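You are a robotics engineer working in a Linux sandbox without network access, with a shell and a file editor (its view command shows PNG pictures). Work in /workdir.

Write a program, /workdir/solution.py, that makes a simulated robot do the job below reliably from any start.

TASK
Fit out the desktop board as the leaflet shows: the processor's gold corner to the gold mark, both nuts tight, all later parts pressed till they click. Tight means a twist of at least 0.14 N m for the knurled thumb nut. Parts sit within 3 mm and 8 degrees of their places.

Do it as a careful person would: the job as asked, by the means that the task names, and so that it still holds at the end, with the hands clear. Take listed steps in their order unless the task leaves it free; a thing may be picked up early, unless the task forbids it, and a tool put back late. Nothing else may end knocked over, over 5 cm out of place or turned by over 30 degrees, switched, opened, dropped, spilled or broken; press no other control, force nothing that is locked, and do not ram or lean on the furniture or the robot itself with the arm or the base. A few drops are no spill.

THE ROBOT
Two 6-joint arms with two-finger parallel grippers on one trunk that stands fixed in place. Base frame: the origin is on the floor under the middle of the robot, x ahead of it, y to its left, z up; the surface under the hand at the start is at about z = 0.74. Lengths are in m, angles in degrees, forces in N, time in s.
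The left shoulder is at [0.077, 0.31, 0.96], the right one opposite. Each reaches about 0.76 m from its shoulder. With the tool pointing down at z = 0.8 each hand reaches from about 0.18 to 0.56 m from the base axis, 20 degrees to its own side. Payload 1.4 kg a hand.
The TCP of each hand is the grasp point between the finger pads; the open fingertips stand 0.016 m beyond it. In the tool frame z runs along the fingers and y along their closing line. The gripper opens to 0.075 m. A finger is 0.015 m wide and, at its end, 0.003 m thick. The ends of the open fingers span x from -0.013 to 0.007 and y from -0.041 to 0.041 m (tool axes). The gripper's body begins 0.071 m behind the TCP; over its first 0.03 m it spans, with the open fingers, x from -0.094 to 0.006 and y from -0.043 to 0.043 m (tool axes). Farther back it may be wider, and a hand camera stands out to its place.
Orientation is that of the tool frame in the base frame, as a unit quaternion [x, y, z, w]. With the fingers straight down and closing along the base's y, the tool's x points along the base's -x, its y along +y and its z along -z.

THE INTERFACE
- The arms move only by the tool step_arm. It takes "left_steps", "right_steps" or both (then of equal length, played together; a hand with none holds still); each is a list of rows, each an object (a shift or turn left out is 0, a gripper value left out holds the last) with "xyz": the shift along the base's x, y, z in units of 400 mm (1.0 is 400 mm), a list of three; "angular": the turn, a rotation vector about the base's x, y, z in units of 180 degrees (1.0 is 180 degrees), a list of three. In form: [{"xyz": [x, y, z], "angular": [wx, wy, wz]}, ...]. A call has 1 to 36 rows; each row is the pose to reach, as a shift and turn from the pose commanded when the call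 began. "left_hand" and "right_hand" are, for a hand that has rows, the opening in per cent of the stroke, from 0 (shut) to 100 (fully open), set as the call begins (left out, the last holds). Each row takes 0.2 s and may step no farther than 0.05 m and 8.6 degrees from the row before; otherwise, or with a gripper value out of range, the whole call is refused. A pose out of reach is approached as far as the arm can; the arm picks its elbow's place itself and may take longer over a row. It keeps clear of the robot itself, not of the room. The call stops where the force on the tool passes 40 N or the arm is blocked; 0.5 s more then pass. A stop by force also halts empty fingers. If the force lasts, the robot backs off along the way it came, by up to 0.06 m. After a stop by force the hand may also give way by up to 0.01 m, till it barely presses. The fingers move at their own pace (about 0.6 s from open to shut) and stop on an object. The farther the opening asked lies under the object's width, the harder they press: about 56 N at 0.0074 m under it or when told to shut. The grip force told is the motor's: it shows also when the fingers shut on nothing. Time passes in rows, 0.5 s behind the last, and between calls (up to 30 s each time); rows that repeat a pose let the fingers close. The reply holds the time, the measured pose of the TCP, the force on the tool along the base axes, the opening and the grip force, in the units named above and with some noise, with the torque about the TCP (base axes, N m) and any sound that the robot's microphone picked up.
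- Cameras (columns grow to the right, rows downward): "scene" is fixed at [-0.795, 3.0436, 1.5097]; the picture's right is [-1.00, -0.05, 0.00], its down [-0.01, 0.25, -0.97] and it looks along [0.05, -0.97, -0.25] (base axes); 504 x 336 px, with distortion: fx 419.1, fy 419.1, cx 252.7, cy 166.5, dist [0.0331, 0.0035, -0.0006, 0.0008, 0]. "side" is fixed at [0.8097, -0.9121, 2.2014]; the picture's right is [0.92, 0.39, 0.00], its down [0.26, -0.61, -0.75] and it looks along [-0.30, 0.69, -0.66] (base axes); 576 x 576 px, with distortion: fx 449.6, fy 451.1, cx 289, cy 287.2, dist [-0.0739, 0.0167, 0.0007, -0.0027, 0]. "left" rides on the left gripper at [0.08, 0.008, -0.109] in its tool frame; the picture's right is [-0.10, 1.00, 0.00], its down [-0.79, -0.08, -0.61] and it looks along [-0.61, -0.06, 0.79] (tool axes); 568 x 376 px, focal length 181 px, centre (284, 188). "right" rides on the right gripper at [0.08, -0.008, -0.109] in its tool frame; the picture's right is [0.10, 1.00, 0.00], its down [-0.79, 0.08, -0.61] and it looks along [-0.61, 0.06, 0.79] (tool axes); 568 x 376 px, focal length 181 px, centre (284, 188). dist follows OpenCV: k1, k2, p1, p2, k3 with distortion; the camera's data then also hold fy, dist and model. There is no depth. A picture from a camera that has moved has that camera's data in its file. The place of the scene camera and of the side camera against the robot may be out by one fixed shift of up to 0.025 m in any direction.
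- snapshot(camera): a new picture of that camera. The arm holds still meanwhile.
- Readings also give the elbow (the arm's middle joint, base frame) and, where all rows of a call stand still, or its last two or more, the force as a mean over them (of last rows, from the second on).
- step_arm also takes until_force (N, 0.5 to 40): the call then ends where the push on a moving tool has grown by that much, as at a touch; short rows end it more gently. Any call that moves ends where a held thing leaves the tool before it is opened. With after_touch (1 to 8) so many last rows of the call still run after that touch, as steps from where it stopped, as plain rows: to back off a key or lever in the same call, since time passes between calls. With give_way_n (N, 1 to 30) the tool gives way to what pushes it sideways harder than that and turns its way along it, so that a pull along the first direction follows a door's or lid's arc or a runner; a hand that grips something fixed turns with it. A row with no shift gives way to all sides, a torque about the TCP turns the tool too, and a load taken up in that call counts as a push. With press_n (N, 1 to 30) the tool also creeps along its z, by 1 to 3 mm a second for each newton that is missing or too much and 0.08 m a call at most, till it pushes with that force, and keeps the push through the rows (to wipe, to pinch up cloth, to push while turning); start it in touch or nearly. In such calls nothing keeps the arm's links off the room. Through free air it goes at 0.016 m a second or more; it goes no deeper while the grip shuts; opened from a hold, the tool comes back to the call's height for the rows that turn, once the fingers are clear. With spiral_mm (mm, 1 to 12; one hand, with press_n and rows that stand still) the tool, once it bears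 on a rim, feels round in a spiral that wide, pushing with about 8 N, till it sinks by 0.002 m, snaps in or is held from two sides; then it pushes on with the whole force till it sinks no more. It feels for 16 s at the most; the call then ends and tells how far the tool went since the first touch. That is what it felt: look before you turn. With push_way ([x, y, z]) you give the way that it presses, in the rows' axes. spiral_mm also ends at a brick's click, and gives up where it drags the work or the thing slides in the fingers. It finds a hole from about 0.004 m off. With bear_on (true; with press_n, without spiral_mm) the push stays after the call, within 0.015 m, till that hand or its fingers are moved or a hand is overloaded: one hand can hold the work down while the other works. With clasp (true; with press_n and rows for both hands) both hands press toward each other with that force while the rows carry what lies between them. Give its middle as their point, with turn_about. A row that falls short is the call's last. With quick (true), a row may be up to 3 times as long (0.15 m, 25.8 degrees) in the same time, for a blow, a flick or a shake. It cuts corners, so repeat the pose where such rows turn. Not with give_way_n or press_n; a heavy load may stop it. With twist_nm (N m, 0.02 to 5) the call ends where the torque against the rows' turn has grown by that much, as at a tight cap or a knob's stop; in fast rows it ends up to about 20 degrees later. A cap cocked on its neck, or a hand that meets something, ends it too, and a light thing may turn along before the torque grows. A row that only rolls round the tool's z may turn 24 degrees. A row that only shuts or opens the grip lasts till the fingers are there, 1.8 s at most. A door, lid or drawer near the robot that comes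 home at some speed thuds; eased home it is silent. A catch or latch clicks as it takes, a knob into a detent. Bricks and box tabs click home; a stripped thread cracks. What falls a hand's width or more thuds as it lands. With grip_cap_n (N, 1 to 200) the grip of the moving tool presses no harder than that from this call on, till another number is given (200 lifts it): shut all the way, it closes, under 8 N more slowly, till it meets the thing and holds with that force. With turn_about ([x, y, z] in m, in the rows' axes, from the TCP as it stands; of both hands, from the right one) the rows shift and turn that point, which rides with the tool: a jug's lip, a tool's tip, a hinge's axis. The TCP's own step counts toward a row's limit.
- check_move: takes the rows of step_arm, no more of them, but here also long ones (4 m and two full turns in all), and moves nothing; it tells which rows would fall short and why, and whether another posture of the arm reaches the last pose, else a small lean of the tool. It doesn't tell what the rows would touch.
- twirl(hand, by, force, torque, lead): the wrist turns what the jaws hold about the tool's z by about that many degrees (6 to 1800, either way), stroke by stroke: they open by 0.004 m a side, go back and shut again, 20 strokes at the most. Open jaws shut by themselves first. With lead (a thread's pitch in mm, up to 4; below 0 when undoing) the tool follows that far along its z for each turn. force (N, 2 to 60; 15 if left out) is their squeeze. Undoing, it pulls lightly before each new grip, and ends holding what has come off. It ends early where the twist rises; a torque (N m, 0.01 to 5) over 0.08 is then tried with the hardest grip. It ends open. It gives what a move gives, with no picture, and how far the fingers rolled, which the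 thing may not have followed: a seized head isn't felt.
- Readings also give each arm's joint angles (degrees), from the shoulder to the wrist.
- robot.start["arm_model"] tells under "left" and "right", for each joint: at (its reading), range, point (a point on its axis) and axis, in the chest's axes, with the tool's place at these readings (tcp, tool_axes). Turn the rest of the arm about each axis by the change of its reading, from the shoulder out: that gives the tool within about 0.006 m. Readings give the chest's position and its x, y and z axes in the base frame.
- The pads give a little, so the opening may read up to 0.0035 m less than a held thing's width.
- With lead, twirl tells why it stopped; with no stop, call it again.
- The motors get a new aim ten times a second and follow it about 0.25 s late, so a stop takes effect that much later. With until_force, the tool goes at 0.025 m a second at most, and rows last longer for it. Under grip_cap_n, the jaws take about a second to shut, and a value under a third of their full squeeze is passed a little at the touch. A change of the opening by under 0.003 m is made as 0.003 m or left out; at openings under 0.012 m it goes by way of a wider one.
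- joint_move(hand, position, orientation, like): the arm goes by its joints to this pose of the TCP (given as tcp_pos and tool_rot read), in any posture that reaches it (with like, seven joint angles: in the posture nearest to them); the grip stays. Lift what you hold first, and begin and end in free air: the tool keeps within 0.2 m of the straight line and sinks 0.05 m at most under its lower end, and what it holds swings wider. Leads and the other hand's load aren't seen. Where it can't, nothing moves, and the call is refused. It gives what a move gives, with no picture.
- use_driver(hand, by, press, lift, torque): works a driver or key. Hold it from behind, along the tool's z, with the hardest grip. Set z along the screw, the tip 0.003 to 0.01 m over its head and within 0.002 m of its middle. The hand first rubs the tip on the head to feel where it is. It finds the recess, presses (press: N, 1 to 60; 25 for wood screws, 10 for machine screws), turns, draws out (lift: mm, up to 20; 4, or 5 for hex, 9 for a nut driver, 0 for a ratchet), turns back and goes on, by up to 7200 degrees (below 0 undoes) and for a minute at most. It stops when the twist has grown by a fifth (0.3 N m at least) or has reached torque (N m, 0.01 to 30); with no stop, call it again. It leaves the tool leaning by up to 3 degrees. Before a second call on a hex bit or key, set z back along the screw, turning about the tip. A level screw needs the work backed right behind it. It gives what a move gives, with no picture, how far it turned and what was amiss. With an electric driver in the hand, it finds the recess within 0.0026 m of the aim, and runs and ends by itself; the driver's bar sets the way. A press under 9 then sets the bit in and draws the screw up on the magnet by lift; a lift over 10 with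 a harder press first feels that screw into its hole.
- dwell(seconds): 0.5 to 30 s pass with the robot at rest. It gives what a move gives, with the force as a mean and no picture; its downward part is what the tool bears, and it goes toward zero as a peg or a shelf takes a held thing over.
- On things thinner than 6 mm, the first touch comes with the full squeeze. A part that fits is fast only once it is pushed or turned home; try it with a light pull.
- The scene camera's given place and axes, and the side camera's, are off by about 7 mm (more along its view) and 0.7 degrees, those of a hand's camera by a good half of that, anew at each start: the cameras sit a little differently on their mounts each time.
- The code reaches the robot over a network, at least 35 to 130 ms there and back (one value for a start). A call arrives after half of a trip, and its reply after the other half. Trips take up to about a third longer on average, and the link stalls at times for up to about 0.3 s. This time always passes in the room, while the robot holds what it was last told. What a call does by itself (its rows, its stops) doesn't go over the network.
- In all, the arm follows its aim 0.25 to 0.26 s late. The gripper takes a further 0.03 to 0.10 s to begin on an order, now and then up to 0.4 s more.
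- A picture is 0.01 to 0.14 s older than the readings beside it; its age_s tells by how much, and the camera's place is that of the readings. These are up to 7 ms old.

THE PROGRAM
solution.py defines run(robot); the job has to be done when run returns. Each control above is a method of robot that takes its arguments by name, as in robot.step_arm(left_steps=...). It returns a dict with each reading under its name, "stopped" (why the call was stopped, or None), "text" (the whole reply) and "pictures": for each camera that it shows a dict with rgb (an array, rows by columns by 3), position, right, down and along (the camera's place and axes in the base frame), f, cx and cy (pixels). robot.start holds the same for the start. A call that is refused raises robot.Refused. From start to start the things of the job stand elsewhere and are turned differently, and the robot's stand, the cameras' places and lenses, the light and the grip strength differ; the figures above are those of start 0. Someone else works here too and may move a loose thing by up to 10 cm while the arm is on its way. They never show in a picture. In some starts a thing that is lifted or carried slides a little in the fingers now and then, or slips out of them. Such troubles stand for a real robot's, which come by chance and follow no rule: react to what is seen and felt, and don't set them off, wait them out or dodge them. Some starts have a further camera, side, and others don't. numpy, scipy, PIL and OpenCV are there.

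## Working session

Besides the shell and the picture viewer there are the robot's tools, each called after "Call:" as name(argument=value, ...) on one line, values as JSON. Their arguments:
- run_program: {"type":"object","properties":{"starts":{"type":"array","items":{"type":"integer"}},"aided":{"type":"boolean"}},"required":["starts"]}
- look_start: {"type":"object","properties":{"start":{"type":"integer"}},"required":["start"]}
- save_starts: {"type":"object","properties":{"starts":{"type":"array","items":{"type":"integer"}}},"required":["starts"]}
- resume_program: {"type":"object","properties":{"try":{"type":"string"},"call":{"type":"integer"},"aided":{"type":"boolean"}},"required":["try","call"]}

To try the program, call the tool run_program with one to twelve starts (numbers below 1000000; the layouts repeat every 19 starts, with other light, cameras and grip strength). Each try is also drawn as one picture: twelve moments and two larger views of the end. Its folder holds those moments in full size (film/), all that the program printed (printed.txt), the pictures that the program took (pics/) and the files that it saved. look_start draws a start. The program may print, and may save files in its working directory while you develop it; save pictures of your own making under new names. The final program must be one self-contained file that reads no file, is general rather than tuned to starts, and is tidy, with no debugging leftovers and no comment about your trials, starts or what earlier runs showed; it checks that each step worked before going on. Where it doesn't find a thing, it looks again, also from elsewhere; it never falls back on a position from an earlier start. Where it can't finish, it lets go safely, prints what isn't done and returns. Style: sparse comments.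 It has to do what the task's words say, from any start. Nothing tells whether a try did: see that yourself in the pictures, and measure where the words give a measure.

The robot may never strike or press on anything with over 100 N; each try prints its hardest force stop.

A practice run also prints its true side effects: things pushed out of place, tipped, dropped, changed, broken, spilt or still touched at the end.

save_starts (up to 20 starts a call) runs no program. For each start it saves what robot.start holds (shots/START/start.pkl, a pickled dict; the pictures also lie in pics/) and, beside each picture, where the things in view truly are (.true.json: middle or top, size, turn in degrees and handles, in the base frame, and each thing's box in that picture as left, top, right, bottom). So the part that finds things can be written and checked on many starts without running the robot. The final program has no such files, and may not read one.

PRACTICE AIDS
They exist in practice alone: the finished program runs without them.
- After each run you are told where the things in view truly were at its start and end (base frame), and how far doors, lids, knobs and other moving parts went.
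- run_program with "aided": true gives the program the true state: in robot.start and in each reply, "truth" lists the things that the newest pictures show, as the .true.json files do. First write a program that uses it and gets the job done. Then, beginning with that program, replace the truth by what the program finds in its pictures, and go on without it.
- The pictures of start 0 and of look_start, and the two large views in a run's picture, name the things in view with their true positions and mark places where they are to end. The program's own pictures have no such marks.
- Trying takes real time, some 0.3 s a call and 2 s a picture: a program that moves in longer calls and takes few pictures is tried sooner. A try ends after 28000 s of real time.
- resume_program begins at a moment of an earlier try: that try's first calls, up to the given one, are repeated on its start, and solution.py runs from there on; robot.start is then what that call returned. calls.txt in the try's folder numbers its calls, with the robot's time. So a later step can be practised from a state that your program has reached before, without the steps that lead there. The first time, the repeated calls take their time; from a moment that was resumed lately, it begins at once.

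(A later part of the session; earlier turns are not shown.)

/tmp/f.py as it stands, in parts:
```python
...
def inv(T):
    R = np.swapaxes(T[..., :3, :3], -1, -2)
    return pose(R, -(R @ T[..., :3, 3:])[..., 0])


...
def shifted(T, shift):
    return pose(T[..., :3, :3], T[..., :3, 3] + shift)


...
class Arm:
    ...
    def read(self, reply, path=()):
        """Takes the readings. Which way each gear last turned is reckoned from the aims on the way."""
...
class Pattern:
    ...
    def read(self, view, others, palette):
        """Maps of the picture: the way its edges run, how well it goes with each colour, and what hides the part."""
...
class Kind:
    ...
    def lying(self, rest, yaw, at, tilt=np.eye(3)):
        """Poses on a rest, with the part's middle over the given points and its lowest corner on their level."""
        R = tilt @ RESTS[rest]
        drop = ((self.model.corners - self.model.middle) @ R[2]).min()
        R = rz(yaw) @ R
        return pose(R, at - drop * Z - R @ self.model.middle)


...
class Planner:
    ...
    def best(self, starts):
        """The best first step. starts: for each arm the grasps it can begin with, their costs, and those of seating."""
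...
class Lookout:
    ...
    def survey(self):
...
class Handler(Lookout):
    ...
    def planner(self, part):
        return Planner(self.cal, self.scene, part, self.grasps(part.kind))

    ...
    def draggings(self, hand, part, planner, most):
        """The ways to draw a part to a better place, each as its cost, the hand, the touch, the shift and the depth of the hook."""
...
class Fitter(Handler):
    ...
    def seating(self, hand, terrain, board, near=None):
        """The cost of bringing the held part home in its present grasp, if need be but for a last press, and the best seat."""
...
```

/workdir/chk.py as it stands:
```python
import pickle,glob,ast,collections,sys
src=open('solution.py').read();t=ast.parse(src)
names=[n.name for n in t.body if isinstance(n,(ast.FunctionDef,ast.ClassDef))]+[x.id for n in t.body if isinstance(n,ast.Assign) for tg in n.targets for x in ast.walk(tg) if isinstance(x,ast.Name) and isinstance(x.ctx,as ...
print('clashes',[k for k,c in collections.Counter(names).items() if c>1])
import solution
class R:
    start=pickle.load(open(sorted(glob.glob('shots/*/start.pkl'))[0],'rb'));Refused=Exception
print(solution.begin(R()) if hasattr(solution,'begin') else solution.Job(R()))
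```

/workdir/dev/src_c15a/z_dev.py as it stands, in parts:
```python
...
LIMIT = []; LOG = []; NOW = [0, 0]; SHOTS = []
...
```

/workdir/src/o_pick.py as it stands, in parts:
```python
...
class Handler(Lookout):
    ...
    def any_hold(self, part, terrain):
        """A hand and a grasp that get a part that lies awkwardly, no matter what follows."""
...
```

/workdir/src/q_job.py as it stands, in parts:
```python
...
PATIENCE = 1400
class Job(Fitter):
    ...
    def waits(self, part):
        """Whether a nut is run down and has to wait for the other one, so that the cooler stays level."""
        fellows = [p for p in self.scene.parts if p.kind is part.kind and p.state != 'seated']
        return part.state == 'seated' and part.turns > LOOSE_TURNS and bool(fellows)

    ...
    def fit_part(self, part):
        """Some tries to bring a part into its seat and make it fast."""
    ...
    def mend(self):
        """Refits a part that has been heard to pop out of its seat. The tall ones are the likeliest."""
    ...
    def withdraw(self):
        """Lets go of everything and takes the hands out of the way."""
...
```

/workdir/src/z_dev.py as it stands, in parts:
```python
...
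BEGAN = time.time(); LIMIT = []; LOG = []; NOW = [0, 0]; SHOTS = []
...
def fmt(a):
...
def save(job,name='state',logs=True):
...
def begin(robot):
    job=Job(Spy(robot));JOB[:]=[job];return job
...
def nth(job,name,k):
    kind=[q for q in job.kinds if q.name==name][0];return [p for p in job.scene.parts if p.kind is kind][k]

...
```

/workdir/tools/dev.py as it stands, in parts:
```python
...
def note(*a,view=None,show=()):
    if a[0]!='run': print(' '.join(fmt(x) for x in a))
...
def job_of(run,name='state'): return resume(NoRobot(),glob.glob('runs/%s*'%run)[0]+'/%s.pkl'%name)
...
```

```bash
cd /workdir; for r in runs/052_* runs/049_*; do a=$(stat -c %Y $r/after_survey.pkl); b=$(stat -c %Y $r/notes.txt); echo $r $(date -u -d @$a +%H:%M) $(date -u -d @$b +%H:%M) calls $(wc -l < $r/calls.txt) pics $(ls $r/pics | wc -l) $(grep saved $r/notes.txt | tail -1 | cut -d' ' -f2,5-); done; df -h /workdir | tail -1; nproc; sed -n 1,58p src/z_dev.py | cut -c1-220
```

```text
runs/052_start171 19:56 21:27 calls 1605 pics 1016 4366s cpu 887 rss 384
runs/052_start172 19:56 21:07 calls 1365 pics 870 3222s cpu 463 rss 352
runs/052_start173 19:57 21:12 calls 1474 pics 970 3383s cpu 544 rss 397
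runs/052_start175 19:56 21:09 calls 1364 pics 852 3221s cpu 480 rss 379
runs/052_start177 19:56 21:11 calls 1294 pics 856 3292s cpu 620 rss 425
runs/052_start178 19:56 21:06 calls 1356 pics 868 3176s cpu 459 rss 368
runs/052_start181 19:58 21:24 calls 1630 pics 1060 4123s cpu 687 rss 469
runs/052_start182 19:56 21:30 calls 1962 pics 1164 4614s cpu 584 rss 417
runs/052_start184 19:56 21:33 calls 1770 pics 1240 4281s cpu 780 rss 377
runs/052_start187 19:55 21:35 calls 2071 pics 1238 4581s cpu 620 rss 418
runs/052_start188 19:58 21:27 calls 1765 pics 1056 4381s cpu 662 rss 414
runs/052_start189 19:56 21:39 calls 2132 pics 1322 5030s cpu 711 rss 389
runs/049_start133 15:30 17:17 calls 1288 pics 904 3371s cpu 709 rss 392
runs/049_start134 15:30 17:15 calls 1276 pics 792 3331s cpu 497 rss 441
runs/049_start136 15:32 17:02 calls 1214 pics 790 2832s cpu 407 rss 381
runs/049_start138 15:30 17:05 calls 1231 pics 768 2897s cpu 368 rss 340
runs/049_start141 15:31 16:52 calls 1097 pics 698 2620s cpu 358 rss 355
runs/049_start142 15:31 17:03 calls 1207 pics 756 2858s cpu 403 rss 350
runs/049_start145 15:30 17:07 calls 1233 pics 764 3103s cpu 429 rss 411
runs/049_start146 15:30 17:18 calls 1464 pics 848 3481s cpu 501 rss 438
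runs/049_start147 15:31 17:19 calls 1354 pics 874 3416s cpu 719 rss 454
runs/049_start149 15:31 17:19 calls 1405 pics 942 3490s cpu 526 rss 361
runs/049_start150 15:30 17:18 calls 1359 pics 924 3579s cpu 659 rss 387
runs/049_start151 15:31 17:19 calls 1450 pics 900 3598s cpu 527 rss 426
/dev/vda        252G   19G   63G  24% /
2

import pickle, time, os, traceback, resource
np.set_printoptions(precision=2, suppress=True, linewidth=170)
class Budget(BaseException): pass
BEGAN = time.time(); LIMIT = []; LOG = []; NOW = [0, 0]; SHOTS = []
class Spy:
    def __init__(s, robot, n=0): s._r, s.start, s.Refused, s.n = robot, robot.start, robot.Refused, n
    def __getattr__(s, name):
        def call(**kw):
            s.n += 1
            if LIMIT and (s.n > LIMIT[0] or time.time() > LIMIT[1]): LIMIT.clear(); s.n -= 1; raise Budget()
            r = getattr(s._r, name)(**kw)
            if name == 'snapshot': TRUTH[:] = (lambda t: t['things'] if isinstance(t, dict) else t)(r.get('truth') or [])
            NOW[:] = s.n, r.get('t', NOW[1])
            t = ' | '.join(x for x in extra(r).split(' | ') if 'allow a turn' not in x and 'so far' not in x).replace('; the commanded pose is now the measured one','') if name != 'snapshot' else ''
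            if t: note('!!', t[:300])
            LOG.append((s.n, name, {k: v for k, v in kw.items() if 'steps' not in k}, {k: v for k, v in r.items() if k != 'pictures'}))
            return r
        return call
    def __reduce__(s): return (int, (s.n,))
def extra(r):
    return ' | '.join(l for l in r['text'].split('\n') if not re.match(r'(t:|chest|(left|right)[_ ](tcp_pos|tool_rot|ft_|grip_w|finger_f|joint|elbow|mean))', l))
def plain(o): return {k: v for k, v in o.__dict__.items()}
import sys,types
def _register():
    m=sys.modules['sol']=types.ModuleType('sol');m.__dict__.update(globals())
    for c in list(globals().values()):
        if isinstance(c,type) and c.__module__==__name__: c.__module__='sol'
        if isinstance(c,types.FunctionType) and c.__module__==__name__: c.__module__='sol'
def dump(o,name): _register();pickle.dump(o,open(name,'wb'))
class _Load(pickle.Unpickler):
    def find_class(s,m,n): return globals()[n] if m in('sol','__main__') and n in globals() else super().find_class(m,n)
def undump(name): _register();return _Load(open(name,'rb')).load()
def mmdeg(d): return np.r_[d[:3]*1e3,d[3:]/DEG]

def fmt(a):
    if isinstance(a,list) and a and isinstance(a[0],float): return ' '.join('%.1f'%x for x in a)+';'
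    if isinstance(a,(list,tuple)): return '('+' '.join(fmt(x) for x in a)+')'
    if isinstance(a,np.ndarray):
        if a.shape==(4,4): return 'at%s z%s y%s'%((a[:3,3]*1e3).round().astype(int),a[:3,2].round(2),a[:3,1].round(2))
        if a.shape==(6,) and a.dtype.kind=='i': return ''.join('+' if x>0 else '-' for x in a)
        if a.shape==(6,): return str(mmdeg(a).round(1))
        return str((a*1e3).round(1))+'mm' if a.dtype.kind=='f' and abs(a).max()<.09 else str(a.round(2))
    if isinstance(a,(float,np.floating)): return '%.1fmm'%(a*1e3) if 0<abs(a)<.09 else '%.2f'%a if abs(a)<20 else '%.0f'%a
    return str(a)
RUNS=[];TRUTH=[]
NAMES={'processor':'processor','socket frame':'frame','cooler':'finned','thumb nut':'nut','fan':'cooler fan','memory stick':'memory','start button':'start','security module':'secur'}
def err(part,T):
    th=TRUTH
    if not th: return ''
    m=apply(T,part.model.middle);th=[t for t in th if NAMES.get(part.kind.name,part.kind.name) in t['name']]
    if not th: return 'E?'
    t=min(th,key=lambda t:norm(m-t['centre']))
    return 'E(%.0f %.0f %.0f t%.0f/%.0f)'%(*(m-t['centre'])*1e3,np.arccos(np.clip(T[2,2],-1,1))/DEG,t['tilt'])
def note(*a,view=None,show=()):
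    if a[0]=='run': return RUNS.append(a[1:]+(NOW[0],))
    open('notes.txt','a').write('%d %.0fs '%tuple(NOW)+' '.join(fmt(x) for x in a)+'\n')
    if view is not None: SHOTS.append((NOW[0],a[0],dict(plain(view),hand=None,arm=None,palm=None,backdrop=None,strange=None,blocked=None,pixels=cv2.imencode('.jpg',view.pixels,[1,94,cv2.IMWRITE_JPEG_SAMPLING_FACTOR,cv2.I
```

```bash
cd /workdir; cat > x18.py <<'E'

_fit=Job.fit_part
RES=[]
def _my_fit(self,part):
    if part.fast or self.waits(part) or part.spent>PATIENCE: return
    k=[p for p in self.scene.parts if p.kind is part.kind].index(part);t=NOW[0]
    note('=====',part.kind.name,k);_fit(self,part);ok=part.fast or self.waits(part)
    RES.append('%s:%d'%(part.kind.name[:4] if ok else part.kind.name[:4].upper(),NOW[0]-t))
    if not ok: note('FAILED',part.kind.name)
    save(self,'after_'+part.kind.name.replace(' ','_')+str(k or ''),False)
Job.fit_part=_my_fit
def run(robot):
    job=begin(robot);LIMIT[:]=[99999,BEGAN+98*60];skip=set()
    try:
        job.survey();save(job,'after_survey')
        for step in job.steps:
            parts=[p for p in job.scene.parts if p.kind in step and p.kind.name not in skip]
            for part in parts*3: job.fit_part(part)
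            job.mend()
            for p in parts:
                if not p.fast: skip|={'cooler':{'thumb nut','fan'},'stick drive':{'drive heat sink'}}.get(p.kind.name,set())
        job.withdraw()
    except Budget: note('TIME')
    except Exception: note('EXC',traceback.format_exc()[-700:]);print('EXC')
    LIMIT.clear();note('RESULT',' '.join(RES));print(' '.join(r for r in RES if r[0].isupper() or int(r.split(':')[1])>150),'| undone',[p.kind.name for p in job.scene.parts if not p.fast] if job.scene else None);save(job)
E
./mk.sh x18.py && python3 chk.py && python3 final.py /tmp/f.py && python3 - <<'E'
import ast,builtins,symtable,sys
src=open('/tmp/f.py').read();ns={};exec(compile(src,'f','exec'),ns)
def walk(t):
    for s in t.get_symbols():
        if s.is_global() and s.is_referenced() and s.get_name() not in ns and not hasattr(builtins,s.get_name()): print('undefined',t.get_name(),s.get_name())
    for c in t.get_children(): walk(c)
walk(symtable.symtable(src,'f','exec'))
print([ (i+1,len(l)) for i,l in enumerate(src.split('\n')) if len(l)>150])
E
sed -n '/def fetch/,/def make_room/p;/def arrange/,/def waits/p' src/q_job.py; cat > t188.py <<'E'
exec(open('tools/dev.py').read())
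job=job_of('052_start188','after_clock_cell');sc=job.scene;part=nth(job,'stick drive',0)
part.T,part.state=part.kind.lying('up',0.5,np.array([.38,.09,.74])),'loose'
pl=job.planner(part);hand,hold=job.any_hold(part,pl.terrain);print(hand.side,hold.width,fmt(part.T@inv(hold.G[0])))
hand.part,hand.grasp=part,hold;c,seat=job.seating(hand,pl.terrain,sc.board);st=pl.best({hand.side:(hold,np.zeros(1),c)});print(c,st.cost,st.taker is not None,st.rest is not None)
part.drags=[(np.zeros(3),X,True)];hand.part=None;part.T=shifted(part.T,np.array([.3,-.4,0]));print(len(list(job.draggings(job.hands['right'],part,pl,np.inf))))
E
(ulimit -v 3000000; timeout 200 python3 -u t188.py)
```

```text
clashes ['run']
<solution.Job object at 0x7f529c508c20>
3476 lines
undefined top plinth
undefined top x
undefined top y
undefined top z
undefined top angle
undefined top side
[(1851, 154), (2465, 152)]
    def fetch(self, part):
        """Picks a part up. Tells the hand that holds it."""
        for hand in self.hands.values():
            if hand.part is part:
                return hand
        if any(hand.part for hand in self.hands.values()):
            raise Stuck('a hand is not free')
        part.fetches, places = part.fetches + 1, []
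        while len(places) < 18 and sum(norm(place - places[-1]) < 0.008 for place in places) < 8:
            self.locate(part)
            places.append(part.middle)
            hand = None if self.make_room(part) else self.pick(part, self.planner(part))
            if hand:
                part.fetches = 0
                return hand
            if part.empties > 1 and (part.state == 'astray' or part.kind.ribbed):
                break
        part.empties = 0
        part.decoys.append(places[-1])
        part.lose(places[-1])
        raise Stuck('the %s could not be picked up' % part.kind.name)

    def make_room(self, part):
    def arrange(self, part):
        """Fetches the part and passes it on till a hand can seat it. Tells that hand, the seat that it can reach, and the terrain."""
        hand, misses = self.fetch(part), 0
        planner = self.planner(part)
        for _ in range(9):
            self.in_hand(hand, [hand.look()], self.scene.around())
            cost, seat = self.seating(hand, planner.terrain, self.scene.board)
            if hand.pecks >= len(SEARCH):
                planner.grasps.shun(hand.grasp.G[0])
                cost, part.holds, planner = cost + np.inf, part.holds + 1, self.planner(part)
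            step = planner.best({hand.side: (hand.grasp, np.zeros(1), cost)})
            note('next', cost, step.cost, step.taker is not None, step.rest is not None)
            if step.side is None or misses > 2 or step.rest is not None:
                if step.rest is None:
                    planner.grasps.shun(hand.grasp.G[0])
                    self.lay_down(hand)
                else:
                    self.set_down(hand, step.rest, planner.terrain)
                hand = self.fetch(part)
                planner, misses = self.planner(part), 0
            elif step.taker is None:
                return hand, seat, planner.terrain
            elif self.hand_over(hand, step, planner.terrain):
                hand = hand.other
            else:
                planner.grasps.shun(step.taker.G[0])
                planner, misses = self.planner(part), misses + 1
        raise Stuck('there is no way to get the %s to its place' % part.kind.name)

    def insert(self, part):
        """Brings a part into its seat and lets go of it."""
        part.layings = 0
        for _ in range(5):
            hand, seat, terrain = self.arrange(part)
            if self.seat(hand, seat, terrain):
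                if not part.fast and self.sits(part, hand.look()):
                    part.fast = not part.kind.clicks and not part.kind.stop
                return
        self.grasps(part.kind).shun(hand.grasp.G[0])
        raise Stuck('the %s does not go into its place' % part.kind.name)

    def waits(self, part):
left [0.02] at[379  91 760] z[ 0.  0. -1.] y[0.86 0.51 0.  ]
[inf] 18.631173451890135 True False
51
```

Call:
run_program(starts=[193,195,198,199,200,201,202,203,204,206,207,208], aided=true)

```text
start 193: the program ran to its end; ended at 3398 s after 1106 calls; force stops 0; side effects: none; picture: runs/053_start193/film.png
truly, at the start (base frame, m): desktop processor middle [0.337, -0.31, 0.756], turned -89.0 degrees; socket frame middle [0.346, -0.437, 0.757], turned -89.0 degrees; finned cooler middle [0.541, -0.313, 0.757], turned -93.0 degrees; knurled thumb nut middle [0.713, -0.474, 0.752], turned -158.0 degrees; knurled thumb nut middle [0.613, -0.233, 0.752], turned 138.0 degrees; cooler fan middle [0.683, -0.307, 0.747], turned -86.0 degrees; red memory stick middle [0.386, 0.301, 0.763], turned -91.0 degrees; red memory stick middle [0.385, 0.255, 0.763], turned -91.0 degrees; stick drive middle [0.417, -0.325, 0.755], turned -89.0 degrees; drive heat sink middle [0.422, -0.435, 0.758], turned -89.0 degrees; long heat sink middle [0.519, -0.443, 0.747], turned 168.0 degrees; long heat sink middle [0.336, -0.034, 0.747], turned 72.0 degrees; square heat sink middle [0.651, 0.3, 0.747], turned 95.0 degrees; twin fan video card middle [0.597, 0.219, 0.781], turned -91.0 degrees; fast network card middle [0.326, 0.056, 0.745], turned -162.0 degrees; wireless module middle [0.462, 0.12, 0.749], turned -34.0 degrees
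truly, at the end (base frame, m): desktop processor middle [0.464, -0.09, 0.76], turned -90.0 degrees; socket frame middle [0.464, -0.09, 0.758], turned -90.0 degrees; finned cooler middle [0.463, -0.089, 0.781], turned -90.0 degrees; knurled thumb nut middle [0.464, -0.148, 0.784], turned 115.0 degrees; knurled thumb nut middle [0.464, -0.032, 0.784], turned -87.0 degrees; cooler fan middle [0.463, -0.089, 0.802], turned 0.0 degrees; red memory stick middle [0.386, 0.301, 0.763], turned -91.0 degrees; red memory stick middle [0.385, 0.255, 0.763], turned -91.0 degrees; stick drive middle [0.417, -0.326, 0.755], turned -89.0 degrees; drive heat sink middle [0.422, -0.435, 0.758], turned -89.0 degrees; long heat sink middle [0.403, -0.057, 0.768], turned 90.0 degrees; long heat sink middle [0.522, 0.271, 0.752], turned 0.0 degrees; square heat sink middle [0.574, -0.037, 0.763], turned 0.0 degrees; clock cell middle [0.538, 0.137, 0.755], turned -91.0 degrees; twin fan video card middle [0.597, 0.219, 0.781], turned -91.0 degrees; fast network card middle [0.326, 0.056, 0.745], turned -162.0 degrees
Trouble with the long heat sink: there is no way to get the long heat sink to its place
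Trouble with the long heat sink: the long heat sink was not found
Trouble with the long heat sink: the long heat sink was not found
long:284 | undone ['long heat sink', 'clock cell', 'stick drive', 'drive heat sink', 'memory stick', 'memory stick', 'security module', 'buzzer', 'start button', 'wireless module', 'network card', 'video card']

start 195: the program ran to its end; ended at 3386 s after 1237 calls; force stops 0; side effects: desktop start is still touched; picture: runs/053_start195/film.png
truly, at the start (base frame, m): desktop processor middle [0.42, -0.32, 0.756], turned -103.0 degrees; socket frame middle [0.398, -0.445, 0.757], turned -103.0 degrees; finned cooler middle [0.59, -0.433, 0.757], turned 91.0 degrees; knurled thumb nut middle [0.641, -0.228, 0.752], turned 175.0 degrees; knurled thumb nut middle [0.509, -0.238, 0.752], turned -97.0 degrees; cooler fan middle [0.656, -0.292, 0.747], turned 92.0 degrees; red memory stick middle [0.438, 0.294, 0.763], turned -95.0 degrees; red memory stick middle [0.434, 0.248, 0.763], turned -95.0 degrees; stick drive middle [0.495, -0.353, 0.755], turned -103.0 degrees; drive heat sink middle [0.472, -0.461, 0.758], turned -103.0 degrees; long heat sink middle [0.73, -0.439, 0.747], turned -24.0 degrees; long heat sink middle [0.349, 0.17, 0.752], turned 102.0 degrees; square heat sink middle [0.602, 0.283, 0.752], turned -18.0 degrees; twin fan video card middle [0.643, 0.197, 0.781], turned -95.0 degrees; fast network card middle [0.365, -0.031, 0.745], turned 127.0 degrees; wireless module middle [0.529, 0.22, 0.749], turned 138.0 degrees
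truly, at the end (base frame, m): desktop processor middle [0.514, -0.09, 0.76], turned -91.0 degrees; socket frame middle [0.514, -0.09, 0.758], turned -90.0 degrees; finned cooler middle [0.513, -0.09, 0.781], turned 90.0 degrees; knurled thumb nut middle [0.514, -0.148, 0.784], turned 23.0 degrees; knurled thumb nut middle [0.514, -0.032, 0.784], turned -88.0 degrees; cooler fan middle [0.513, -0.09, 0.802], turned 180.0 degrees; red memory stick middle [0.52, 0.031, 0.773], turned -90.0 degrees; red memory stick middle [0.52, 0.011, 0.773], turned -90.0 degrees; drive heat sink middle [0.576, -0.095, 0.766], turned 90.0 degrees; long heat sink middle [0.453, -0.057, 0.768], turned 91.0 degrees; long heat sink middle [0.453, -0.123, 0.768], turned 89.0 degrees; square heat sink middle [0.624, -0.037, 0.763], turned 0.0 degrees; twin fan video card middle [0.64, 0.198, 0.781], turned -96.0 degrees; fast network card middle [0.365, -0.031, 0.745], turned 127.0 degrees; security module middle [0.666, -0.009, 0.768], turned -91.0 degrees; start key module middle [0.415, 0.026, 0.883], turned -163.0 degrees
Trouble with the buzzer: the buzzer was not found
Trouble with the buzzer: the buzzer was not found
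Trouble with the buzzer: the buzzer was not found
BUZZ:320 | undone ['buzzer', 'start button', 'wireless module', 'network card', 'video card']

start 198: the program ran to its end; ended at 3218 s after 1297 calls; force stops 0; side effects: none; picture: runs/053_start198/film.png
truly, at the start (base frame, m): desktop processor middle [0.324, -0.253, 0.756], turned -84.0 degrees; socket frame middle [0.345, -0.379, 0.757], turned -84.0 degrees; finned cooler middle [0.536, -0.275, 0.757], turned -92.0 degrees; knurled thumb nut middle [0.686, -0.193, 0.752], turned 50.0 degrees; knurled thumb nut middle [0.69, -0.238, 0.752], turned -10.0 degrees; cooler fan middle [0.623, -0.277, 0.747], turned 28.0 degrees; red memory stick middle [0.388, 0.341, 0.763], turned -90.0 degrees; red memory stick middle [0.388, 0.295, 0.763], turned -90.0 degrees; stick drive middle [0.406, -0.26, 0.755], turned -84.0 degrees; drive heat sink middle [0.42, -0.37, 0.758], turned -84.0 degrees; long heat sink middle [0.566, -0.425, 0.747], turned 40.0 degrees; long heat sink middle [0.326, 0.063, 0.747], turned -1.0 degrees; square heat sink middle [0.556, 0.361, 0.752], turned 0.0 degrees; clock cell middle [0.542, 0.179, 0.755], turned -90.0 degrees; twin fan video card middle [0.6, 0.262, 0.781], turned -90.0 degrees; fast network card middle [0.4, 0.151, 0.748], turned 60.0 degrees
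truly, at the end (base frame, m): desktop processor middle [0.464, -0.04, 0.76], turned -90.0 degrees; socket frame middle [0.464, -0.04, 0.758], turned -90.0 degrees; finned cooler middle [0.463, -0.039, 0.781], turned -90.0 degrees; knurled thumb nut middle [0.464, 0.018, 0.784], turned 95.0 degrees; knurled thumb nut middle [0.464, -0.098, 0.784], turned -171.0 degrees; cooler fan middle [0.463, -0.039, 0.801], turned 90.0 degrees; red memory stick middle [0.47, 0.081, 0.773], turned -90.0 degrees; red memory stick middle [0.47, 0.061, 0.773], turned -90.0 degrees; stick drive middle [0.526, -0.045, 0.758], turned -90.0 degrees; drive heat sink middle [0.526, -0.045, 0.766], turned -90.0 degrees; long heat sink middle [0.403, -0.007, 0.768], turned 90.0 degrees; long heat sink middle [0.403, -0.073, 0.768], turned 91.0 degrees; square heat sink middle [0.574, 0.013, 0.763], turned 0.0 degrees; twin fan video card middle [0.554, -0.335, 0.748], turned 27.0 degrees; fast network card middle [0.411, 0.147, 0.748], turned 53.0 degrees; start key module middle [0.352, -0.172, 0.747], turned -34.0 degrees
Trouble with the long heat sink: there is no way to get the long heat sink to its place
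long:258 long:321 | undone ['security module', 'buzzer', 'start button', 'wireless module', 'network card', 'video card']

start 199: the program ran to its end; ended at 2856 s after 1103 calls; force stops 0; side effects: none; picture: runs/053_start199/film.png
truly, at the start (base frame, m): desktop processor middle [0.345, -0.293, 0.756], turned -90.0 degrees; socket frame middle [0.352, -0.42, 0.757], turned -90.0 degrees; finned cooler middle [0.556, -0.312, 0.757], turned -99.0 degrees; knurled thumb nut middle [0.647, -0.42, 0.752], turned -10.0 degrees; knurled thumb nut middle [0.31, -0.12, 0.752], turned -12.0 degrees; cooler fan middle [0.787, -0.34, 0.747], turned 28.0 degrees; red memory stick middle [0.406, 0.287, 0.763], turned -90.0 degrees; red memory stick middle [0.406, 0.241, 0.763], turned -90.0 degrees; stick drive middle [0.425, -0.309, 0.755], turned -90.0 degrees; drive heat sink middle [0.428, -0.419, 0.758], turned -90.0 degrees; long heat sink middle [0.683, -0.311, 0.747], turned 107.0 degrees; long heat sink middle [0.631, 0.1, 0.751], turned 41.0 degrees; square heat sink middle [0.559, 0.171, 0.752], turned -173.0 degrees; twin fan video card middle [0.619, 0.21, 0.781], turned -90.0 degrees; fast network card middle [0.429, 0.11, 0.749], turned 124.0 degrees; wireless module middle [0.357, -0.021, 0.744], turned 34.0 degrees
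truly, at the end (base frame, m): desktop processor middle [0.464, -0.09, 0.76], turned -90.0 degrees; socket frame middle [0.464, -0.09, 0.758], turned -90.0 degrees; finned cooler middle [0.463, -0.09, 0.781], turned -90.0 degrees; knurled thumb nut middle [0.464, -0.032, 0.784], turned -33.0 degrees; knurled thumb nut middle [0.464, -0.148, 0.784], turned 126.0 degrees; cooler fan middle [0.463, -0.09, 0.801], turned 0.0 degrees; red memory stick middle [0.47, 0.031, 0.773], turned -90.0 degrees; red memory stick middle [0.47, 0.011, 0.773], turned -90.0 degrees; stick drive middle [0.526, -0.095, 0.758], turned -90.0 degrees; drive heat sink middle [0.526, -0.095, 0.766], turned -90.0 degrees; long heat sink middle [0.403, -0.057, 0.768], turned 90.0 degrees; long heat sink middle [0.403, -0.123, 0.768], turned 90.0 degrees; square heat sink middle [0.574, -0.037, 0.763], turned -180.0 degrees; twin fan video card middle [0.612, -0.119, 0.791], turned -90.0 degrees; fast network card middle [0.559, -0.158, 0.783], turned -90.0 degrees; wireless module middle [0.57, -0.089, 0.772], turned 90.0 degrees
 | undone []

start 200: the program ran to its end; ended at 3191 s after 1264 calls; force stops 0; side effects: none; picture: runs/053_start200/film.png
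truly, at the start (base frame, m): desktop processor middle [0.326, -0.299, 0.756], turned -85.0 degrees; socket frame middle [0.343, -0.425, 0.757], turned -85.0 degrees; finned cooler middle [0.52, -0.364, 0.757], turned -90.0 degrees; knurled thumb nut middle [0.298, -0.117, 0.752], turned 42.0 degrees; knurled thumb nut middle [0.786, -0.314, 0.752], turned -78.0 degrees; cooler fan middle [0.619, -0.386, 0.747], turned 134.0 degrees; red memory stick middle [0.388, 0.291, 0.763], turned -90.0 degrees; red memory stick middle [0.388, 0.245, 0.763], turned -90.0 degrees; stick drive middle [0.407, -0.308, 0.755], turned -85.0 degrees; drive heat sink middle [0.419, -0.418, 0.758], turned -85.0 degrees; long heat sink middle [0.561, -0.483, 0.747], turned 77.0 degrees; long heat sink middle [0.349, -0.073, 0.747], turned -71.0 degrees; square heat sink middle [0.686, 0.27, 0.747], turned 61.0 degrees; twin fan video card middle [0.601, 0.211, 0.781], turned -90.0 degrees; fast network card middle [0.625, 0.092, 0.745], turned -152.0 degrees; wireless module middle [0.317, -0.005, 0.744], turned 101.0 degrees
truly, at the end (base frame, m): desktop processor middle [0.464, -0.09, 0.76], turned -90.0 degrees; socket frame middle [0.464, -0.09, 0.758], turned -90.0 degrees; finned cooler middle [0.463, -0.09, 0.781], turned -90.0 degrees; knurled thumb nut middle [0.464, -0.148, 0.784], turned 152.0 degrees; cooler fan middle [0.463, -0.09, 0.801], turned -90.0 degrees; red memory stick middle [0.47, 0.031, 0.773], turned -90.0 degrees; red memory stick middle [0.47, 0.011, 0.773], turned -90.0 degrees; stick drive middle [0.526, -0.095, 0.758], turned -90.0 degrees; drive heat sink middle [0.526, -0.095, 0.766], turned -90.0 degrees; long heat sink middle [0.403, -0.057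, 0.768], turned 90.0 degrees; long heat sink middle [0.403, -0.123, 0.768], turned 90.0 degrees; square heat sink middle [0.574, -0.037, 0.763], turned 90.0 degrees; twin fan video card middle [0.612, -0.119, 0.791], turned -90.0 degrees; fast network card middle [0.559, -0.158, 0.783], turned -89.0 degrees; wireless module middle [0.57, -0.089, 0.772], turned -91.0 degrees; security module middle [0.616, -0.009, 0.768], turned -90.0 degrees
thum:167 | undone []

start 201: the program ran to its end; ended at 3511 s after 1226 calls; force stops 2, the hardest at 47 N; side effects: none; picture: runs/053_start201/film.png
truly, at the start (base frame, m): desktop processor middle [0.445, -0.26, 0.756], turned -95.0 degrees; socket frame middle [0.442, -0.387, 0.757], turned -95.0 degrees; finned cooler middle [0.63, -0.323, 0.757], turned -79.0 degrees; knurled thumb nut middle [0.704, -0.344, 0.752], turned 133.0 degrees; knurled thumb nut middle [0.421, 0.001, 0.752], turned -137.0 degrees; cooler fan middle [0.787, -0.341, 0.747], turned 80.0 degrees; red memory stick middle [0.488, 0.341, 0.763], turned -90.0 degrees; red memory stick middle [0.488, 0.295, 0.763], turned -90.0 degrees; stick drive middle [0.524, -0.283, 0.755], turned -95.0 degrees; drive heat sink middle [0.517, -0.393, 0.758], turned -95.0 degrees; long heat sink middle [0.618, -0.446, 0.747], turned -163.0 degrees; long heat sink middle [0.381, 0.265, 0.747], turned -114.0 degrees; square heat sink middle [0.428, 0.09, 0.747], turned -81.0 degrees; twin fan video card middle [0.701, 0.261, 0.781], turned -90.0 degrees; fast network card middle [0.532, 0.15, 0.748], turned 141.0 degrees; wireless module middle [0.602, 0.126, 0.749], turned 77.0 degrees
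truly, at the end (base frame, m): desktop processor middle [0.564, -0.04, 0.76], turned -90.0 degrees; socket frame middle [0.564, -0.04, 0.758], turned -90.0 degrees; finned cooler middle [0.564, -0.04, 0.781], turned -91.0 degrees; knurled thumb nut middle [0.564, -0.098, 0.784], turned -17.0 degrees; knurled thumb nut middle [0.564, 0.018, 0.784], turned -33.0 degrees; cooler fan middle [0.564, -0.04, 0.801], turned 90.0 degrees; red memory stick middle [0.488, 0.341, 0.763], turned -90.0 degrees; red memory stick middle [0.489, 0.295, 0.763], turned -90.0 degrees; stick drive middle [0.626, -0.045, 0.758], turned -90.0 degrees; drive heat sink middle [0.626, -0.045, 0.767], turned -90.0 degrees; long heat sink middle [0.503, -0.007, 0.768], turned -90.0 degrees; long heat sink middle [0.503, -0.073, 0.768], turned 90.0 degrees; square heat sink middle [0.674, 0.013, 0.763], turned -89.0 degrees; clock cell middle [0.63, 0.025, 0.765], turned -91.0 degrees; twin fan video card middle [0.701, 0.262, 0.781], turned -90.0 degrees; fast network card middle [0.532, 0.15, 0.748], turned 141.0 degrees
Trouble with the clock cell: the clock cell cannot be got at
Trouble with the clock cell: the clock cell cannot be got at
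Trouble with the clock cell: the clock cell cannot be got at
Trouble with the drive heat sink: the drive heat sink was not found
Trouble with the drive heat sink: the drive heat sink was not found
long:206 CLOC:11 DRIV:260 | undone ['drive heat sink', 'memory stick', 'memory stick', 'security module', 'buzzer', 'start button', 'wireless module', 'network card', 'video card']

start 202: the program ran to its end; ended at 3219 s after 1293 calls; force stops 0; side effects: none; picture: runs/053_start202/film.png
truly, at the start (base frame, m): desktop processor middle [0.345, -0.243, 0.756], turned -90.0 degrees; socket frame middle [0.352, -0.37, 0.757], turned -90.0 degrees; finned cooler middle [0.553, -0.256, 0.757], turned 89.0 degrees; knurled thumb nut middle [0.651, 0.094, 0.752], turned -99.0 degrees; knurled thumb nut middle [0.342, -0.125, 0.752], turned 31.0 degrees; cooler fan middle [0.534, -0.41, 0.747], turned -166.0 degrees; red memory stick middle [0.388, 0.341, 0.763], turned -90.0 degrees; red memory stick middle [0.388, 0.295, 0.763], turned -90.0 degrees; stick drive middle [0.425, -0.259, 0.755], turned -90.0 degrees; drive heat sink middle [0.428, -0.369, 0.758], turned -90.0 degrees; long heat sink middle [0.633, -0.248, 0.747], turned 44.0 degrees; long heat sink middle [0.286, 0.083, 0.747], turned -85.0 degrees; square heat sink middle [0.501, 0.342, 0.752], turned 41.0 degrees; clock cell middle [0.542, 0.179, 0.755], turned -90.0 degrees; twin fan video card middle [0.6, 0.262, 0.781], turned -90.0 degrees; fast network card middle [0.439, 0.132, 0.751], turned 107.0 degrees
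truly, at the end (base frame, m): desktop processor middle [0.464, -0.04, 0.76], turned -90.0 degrees; socket frame middle [0.464, -0.04, 0.758], turned -90.0 degrees; finned cooler middle [0.463, -0.039, 0.781], turned 90.0 degrees; knurled thumb nut middle [0.464, -0.098, 0.784], turned -111.0 degrees; cooler fan middle [0.463, -0.039, 0.802], turned 0.0 degrees; red memory stick middle [0.47, 0.081, 0.773], turned -90.0 degrees; red memory stick middle [0.47, 0.061, 0.773], turned -90.0 degrees; stick drive middle [0.526, -0.045, 0.758], turned -90.0 degrees; drive heat sink middle [0.526, -0.045, 0.766], turned -90.0 degrees; long heat sink middle [0.403, -0.073, 0.768], turned 90.0 degrees; long heat sink middle [0.403, -0.007, 0.768], turned 91.0 degrees; square heat sink middle [0.574, 0.013, 0.763], turned 0.0 degrees; twin fan video card middle [0.613, -0.068, 0.791], turned -90.0 degrees; fast network card middle [0.559, -0.108, 0.783], turned -89.0 degrees; wireless module middle [0.57, -0.039, 0.772], turned -91.0 degrees; security module middle [0.616, 0.041, 0.768], turned -89.0 degrees
star:216 | undone []

start 203: the program ran to its end; ended at 3315 s after 1343 calls; force stops 0; side effects: desktop network is still touched; picture: runs/053_start203/film.png
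truly, at the start (base frame, m): desktop processor middle [0.371, -0.316, 0.756], turned -89.0 degrees; socket frame middle [0.38, -0.443, 0.757], turned -89.0 degrees; finned cooler middle [0.559, -0.34, 0.757], turned -68.0 degrees; knurled thumb nut middle [0.4, -0.154, 0.752], turned -123.0 degrees; knurled thumb nut middle [0.693, -0.289, 0.752], turned 83.0 degrees; cooler fan middle [0.718, -0.366, 0.747], turned 2.0 degrees; red memory stick middle [0.438, 0.291, 0.763], turned -90.0 degrees; red memory stick middle [0.438, 0.245, 0.763], turned -90.0 degrees; stick drive middle [0.451, -0.331, 0.755], turned -89.0 degrees; drive heat sink middle [0.456, -0.441, 0.758], turned -89.0 degrees; long heat sink middle [0.666, -0.479, 0.747], turned 81.0 degrees; long heat sink middle [0.602, 0.085, 0.747], turned 4.0 degrees; square heat sink middle [0.561, 0.327, 0.751], turned 11.0 degrees; twin fan video card middle [0.651, 0.211, 0.781], turned -90.0 degrees; fast network card middle [0.437, 0.082, 0.747], turned 178.0 degrees; wireless module middle [0.533, 0.069, 0.747], turned -134.0 degrees
truly, at the end (base frame, m): desktop processor middle [0.514, -0.09, 0.76], turned -90.0 degrees; socket frame middle [0.514, -0.09, 0.758], turned -90.0 degrees; finned cooler middle [0.514, -0.09, 0.781], turned -90.0 degrees; knurled thumb nut middle [0.514, -0.148, 0.784], turned 34.0 degrees; cooler fan middle [0.514, -0.09, 0.801], turned 0.0 degrees; red memory stick middle [0.52, 0.031, 0.773], turned -90.0 degrees; red memory stick middle [0.52, 0.011, 0.773], turned -90.0 degrees; stick drive middle [0.576, -0.095, 0.758], turned -90.0 degrees; drive heat sink middle [0.576, -0.095, 0.766], turned -90.0 degrees; long heat sink middle [0.453, -0.123, 0.768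], turned 90.0 degrees; long heat sink middle [0.453, -0.057, 0.768], turned 90.0 degrees; square heat sink middle [0.624, -0.037, 0.763], turned 180.0 degrees; clock cell middle [0.58, -0.024, 0.765], turned -89.0 degrees; twin fan video card middle [0.354, -0.188, 0.748], turned -90.0 degrees; fast network card middle [0.609, -0.158, 0.784], turned -90.0 degrees; wireless module middle [0.62, -0.089, 0.772], turned 90.0 degrees
secu:352 | undone ['network card', 'video card']

start 204: the program ran to its end; ended at 2650 s after 1071 calls; force stops 0; side effects: none; picture: runs/053_start204/film.png
truly, at the start (base frame, m): desktop processor middle [0.348, -0.312, 0.756], turned -92.0 degrees; socket frame middle [0.352, -0.439, 0.757], turned -92.0 degrees; finned cooler middle [0.52, -0.351, 0.757], turned -90.0 degrees; knurled thumb nut middle [0.647, -0.233, 0.752], turned 174.0 degrees; knurled thumb nut middle [0.653, -0.169, 0.752], turned -148.0 degrees; cooler fan middle [0.621, -0.468, 0.747], turned 29.0 degrees; red memory stick middle [0.41, 0.301, 0.763], turned -89.0 degrees; red memory stick middle [0.411, 0.255, 0.763], turned -89.0 degrees; stick drive middle [0.428, -0.33, 0.755], turned -92.0 degrees; drive heat sink middle [0.428, -0.44, 0.758], turned -92.0 degrees; long heat sink middle [0.769, -0.339, 0.747], turned 132.0 degrees; long heat sink middle [0.519, 0.338, 0.75], turned 45.0 degrees; square heat sink middle [0.649, 0.072, 0.75], turned 29.0 degrees; twin fan video card middle [0.623, 0.223, 0.781], turned -89.0 degrees; fast network card middle [0.398, 0.12, 0.751], turned -163.0 degrees; wireless module middle [0.514, 0.282, 0.749], turned 26.0 degrees
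truly, at the end (base frame, m): desktop processor middle [0.464, -0.09, 0.76], turned -90.0 degrees; socket frame middle [0.464, -0.09, 0.758], turned -90.0 degrees; finned cooler middle [0.463, -0.089, 0.781], turned -90.0 degrees; knurled thumb nut middle [0.464, -0.148, 0.784], turned 4.0 degrees; knurled thumb nut middle [0.464, -0.032, 0.784], turned -53.0 degrees; cooler fan middle [0.463, -0.089, 0.801], turned 90.0 degrees; red memory stick middle [0.47, 0.031, 0.773], turned -90.0 degrees; red memory stick middle [0.47, 0.011, 0.773], turned -90.0 degrees; stick drive middle [0.526, -0.095, 0.758], turned -90.0 degrees; drive heat sink middle [0.526, -0.095, 0.766], turned -90.0 degrees; long heat sink middle [0.403, -0.057, 0.768], turned 90.0 degrees; long heat sink middle [0.403, -0.123, 0.768], turned -90.0 degrees; square heat sink middle [0.574, -0.037, 0.763], turned 90.0 degrees; twin fan video card middle [0.613, -0.118, 0.791], turned -90.0 degrees; fast network card middle [0.559, -0.157, 0.783], turned -90.0 degrees; wireless module middle [0.57, -0.089, 0.772], turned -90.0 degrees
 | undone []

start 206: the program ran to its end; ended at 3198 s after 1297 calls; force stops 1, the hardest at 40 N; side effects: desktop wireless is still touched; picture: runs/053_start206/film.png
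truly, at the start (base frame, m): desktop processor middle [0.366, -0.218, 0.756], turned -89.0 degrees; socket frame middle [0.374, -0.345, 0.757], turned -89.0 degrees; finned cooler middle [0.638, -0.205, 0.757], turned -114.0 degrees; knurled thumb nut middle [0.461, -0.12, 0.752], turned 130.0 degrees; knurled thumb nut middle [0.705, -0.079, 0.752], turned -44.0 degrees; cooler fan middle [0.723, -0.344, 0.747], turned -117.0 degrees; red memory stick middle [0.419, 0.378, 0.763], turned -86.0 degrees; red memory stick middle [0.422, 0.332, 0.763], turned -86.0 degrees; stick drive middle [0.446, -0.233, 0.755], turned -89.0 degrees; drive heat sink middle [0.45, -0.343, 0.758], turned -89.0 degrees; long heat sink middle [0.534, -0.304, 0.747], turned 1.0 degrees; long heat sink middle [0.406, 0.274, 0.752], turned 87.0 degrees; square heat sink middle [0.574, 0.389, 0.752], turned 36.0 degrees; twin fan video card middle [0.636, 0.312, 0.781], turned -86.0 degrees; fast network card middle [0.364, 0.163, 0.747], turned 97.0 degrees; wireless module middle [0.441, 0.227, 0.751], turned -19.0 degrees
truly, at the end (base frame, m): desktop processor middle [0.514, 0.01, 0.76], turned -90.0 degrees; socket frame middle [0.514, 0.01, 0.758], turned -90.0 degrees; finned cooler middle [0.513, 0.011, 0.781], turned -90.0 degrees; knurled thumb nut middle [0.514, 0.068, 0.784], turned -171.0 degrees; knurled thumb nut middle [0.514, -0.048, 0.784], turned 74.0 degrees; cooler fan middle [0.513, 0.011, 0.801], turned 0.0 degrees; red memory stick middle [0.52, 0.131, 0.773], turned -90.0 degrees; red memory stick middle [0.52, 0.111, 0.773], turned -90.0 degrees; stick drive middle [0.576, 0.005, 0.758], turned -90.0 degrees; drive heat sink middle [0.576, 0.005, 0.766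], turned 90.0 degrees; long heat sink middle [0.453, 0.043, 0.768], turned 90.0 degrees; long heat sink middle [0.453, -0.023, 0.768], turned 90.0 degrees; square heat sink middle [0.624, 0.063, 0.763], turned 0.0 degrees; clock cell middle [0.58, 0.075, 0.765], turned -89.0 degrees; twin fan video card middle [0.584, -0.361, 0.748], turned 30.0 degrees; fast network card middle [0.368, 0.162, 0.747], turned 91.0 degrees
Trouble with the start button: the start button could not be picked up
buzz:153 star:376 | undone ['wireless module', 'network card', 'video card']

start 207: the program ran to its end; ended at 3182 s after 1388 calls; force stops 8, the hardest at 50 N; side effects: desktop cell is still touched; picture: runs/053_start207/film.png
truly, at the start (base frame, m): desktop processor middle [0.401, -0.369, 0.756], turned -91.0 degrees; socket frame middle [0.407, -0.496, 0.757], turned -91.0 degrees; finned cooler middle [0.572, -0.387, 0.757], turned -87.0 degrees; knurled thumb nut middle [0.397, -0.05, 0.752], turned -81.0 degrees; knurled thumb nut middle [0.569, -0.288, 0.752], turned 13.0 degrees; cooler fan middle [0.733, -0.416, 0.747], turned 78.0 degrees; red memory stick middle [0.438, 0.231, 0.763], turned -87.0 degrees; red memory stick middle [0.44, 0.185, 0.763], turned -87.0 degrees; stick drive middle [0.481, -0.386, 0.755], turned -91.0 degrees; drive heat sink middle [0.483, -0.496, 0.758], turned -91.0 degrees; long heat sink middle [0.675, -0.529, 0.747], turned -91.0 degrees; long heat sink middle [0.702, -0.055, 0.749], turned -89.0 degrees; square heat sink middle [0.557, 0.041, 0.752], turned 90.0 degrees; twin fan video card middle [0.654, 0.161, 0.781], turned -87.0 degrees; fast network card middle [0.598, 0.17, 0.75],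 turned -92.0 degrees; wireless module middle [0.348, 0.117, 0.747], turned 87.0 degrees
truly, at the end (base frame, m): desktop processor middle [0.514, -0.14, 0.76], turned -90.0 degrees; socket frame middle [0.514, -0.14, 0.758], turned -90.0 degrees; finned cooler middle [0.513, -0.14, 0.781], turned -90.0 degrees; knurled thumb nut middle [0.514, -0.082, 0.784], turned -73.0 degrees; cooler fan middle [0.513, -0.139, 0.801], turned 90.0 degrees; red memory stick middle [0.438, 0.231, 0.763], turned -87.0 degrees; red memory stick middle [0.44, 0.185, 0.763], turned -87.0 degrees; stick drive middle [0.481, -0.386, 0.755], turned -91.0 degrees; drive heat sink middle [0.483, -0.496, 0.758], turned -91.0 degrees; long heat sink middle [0.453, -0.107, 0.768], turned -91.0 degrees; long heat sink middle [0.453, -0.173, 0.768], turned -90.0 degrees; square heat sink middle [0.624, -0.087, 0.763], turned 90.0 degrees; clock cell middle [0.463, 0.085, 0.955], turned 148.0 degrees; twin fan video card middle [0.654, 0.161, 0.781], turned -87.0 degrees; fast network card middle [0.598, 0.17, 0.75], turned -92.0 degrees; wireless module middle [0.348, 0.117, 0.747], turned 88.0 degrees
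Trouble with the long heat sink: the long heat sink could not be picked up
LONG:486 LONG:217 | undone ['clock cell', 'stick drive', 'drive heat sink', 'memory stick', 'memory stick', 'security module', 'buzzer', 'start button', 'wireless module', 'network card', 'video card']

start 208: the program ran to its end; ended at 3248 s after 1365 calls; force stops 2, the hardest at 49 N; side effects: desktop wireless is still touched; picture: runs/053_start208/film.png
truly, at the start (base frame, m): desktop processor middle [0.382, -0.316, 0.756], turned -89.0 degrees; socket frame middle [0.391, -0.443, 0.757], turned -89.0 degrees; finned cooler middle [0.765, -0.46, 0.757], turned 68.0 degrees; knurled thumb nut middle [0.547, -0.292, 0.752], turned 28.0 degrees; knurled thumb nut middle [0.651, -0.27, 0.752], turned -3.0 degrees; cooler fan middle [0.646, -0.466, 0.747], turned -157.0 degrees; red memory stick middle [0.438, 0.291, 0.763], turned -90.0 degrees; red memory stick middle [0.438, 0.245, 0.763], turned -90.0 degrees; stick drive middle [0.462, -0.33, 0.755], turned -89.0 degrees; drive heat sink middle [0.467, -0.44, 0.758], turned -89.0 degrees; long heat sink middle [0.623, -0.381, 0.747], turned 164.0 degrees; long heat sink middle [0.753, 0.216, 0.747], turned 128.0 degrees; square heat sink middle [0.537, 0.283, 0.752], turned 177.0 degrees; twin fan video card middle [0.651, 0.211, 0.781], turned -90.0 degrees; fast network card middle [0.373, -0.089, 0.745], turned -113.0 degrees; wireless module middle [0.545, 0.105, 0.75], turned -30.0 degrees
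truly, at the end (base frame, m): desktop processor middle [0.514, -0.09, 0.76], turned -90.0 degrees; socket frame middle [0.514, -0.09, 0.758], turned -90.0 degrees; finned cooler middle [0.513, -0.09, 0.781], turned -90.0 degrees; knurled thumb nut middle [0.514, -0.148, 0.784], turned -146.0 degrees; knurled thumb nut middle [0.514, -0.032, 0.784], turned 78.0 degrees; cooler fan middle [0.513, -0.09, 0.801], turned -90.0 degrees; red memory stick middle [0.52, 0.031, 0.773], turned -90.0 degrees; red memory stick middle [0.52, 0.011, 0.773], turned -90.0 degrees; stick drive middle [0.576, -0.095, 0.758], turned -90.0 degrees; drive heat sink middle [0.576, -0.095, 0.766], turned -90.0 degrees; long heat sink middle [0.453, -0.057, 0.768], turned -90.0 degrees; long heat sink middle [0.78, 0.171, 0.747], turned 116.0 degrees; square heat sink middle [0.624, -0.037, 0.763], turned 180.0 degrees; clock cell middle [0.594, 0.129, 0.755], turned -90.0 degrees; twin fan video card middle [0.587, -0.484, 0.751], turned 150.0 degrees; fast network card middle [0.373, -0.089, 0.745], turned -113.0 degrees
Trouble with the long heat sink: the long heat sink lies out of reach
Trouble with the long heat sink: the long heat sink lies out of reach
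Trouble with the long heat sink: the long heat sink lies out of reach
Trouble with the long heat sink: the long heat sink lies out of reach
Trouble with the long heat sink: the long heat sink lies out of reach
Trouble with the long heat sink: the long heat sink lies out of reach
Trouble with the long heat sink: the long heat sink lies out of reach
Trouble with the long heat sink: the long heat sink lies out of reach
Trouble with the long heat sink: the long heat sink lies out of reach
Trouble with the clock cell: the clock cell cannot be got at
Trouble with the clock cell: the clock cell cannot be got at
Trouble with the clock cell: the clock cell cannot be got at
Trouble with the clock cell: the clock cell cannot be got at
Trouble with the clock cell: the clock cell cannot be got at
Trouble with the clock cell: the clock cell cannot be got at
Trouble with the clock cell: the clock cell cannot be got at
Trouble with the clock cell: the clock cell cannot be got at
Trouble with the clock cell: the clock cell cannot be got at
LONG:78 LONG:7 LONG:6 CLOC:7 CLOC:48 CLOC:27 buzz:193 | undone ['long heat sink', 'clock cell', 'wireless module', 'network card', 'video card']
```

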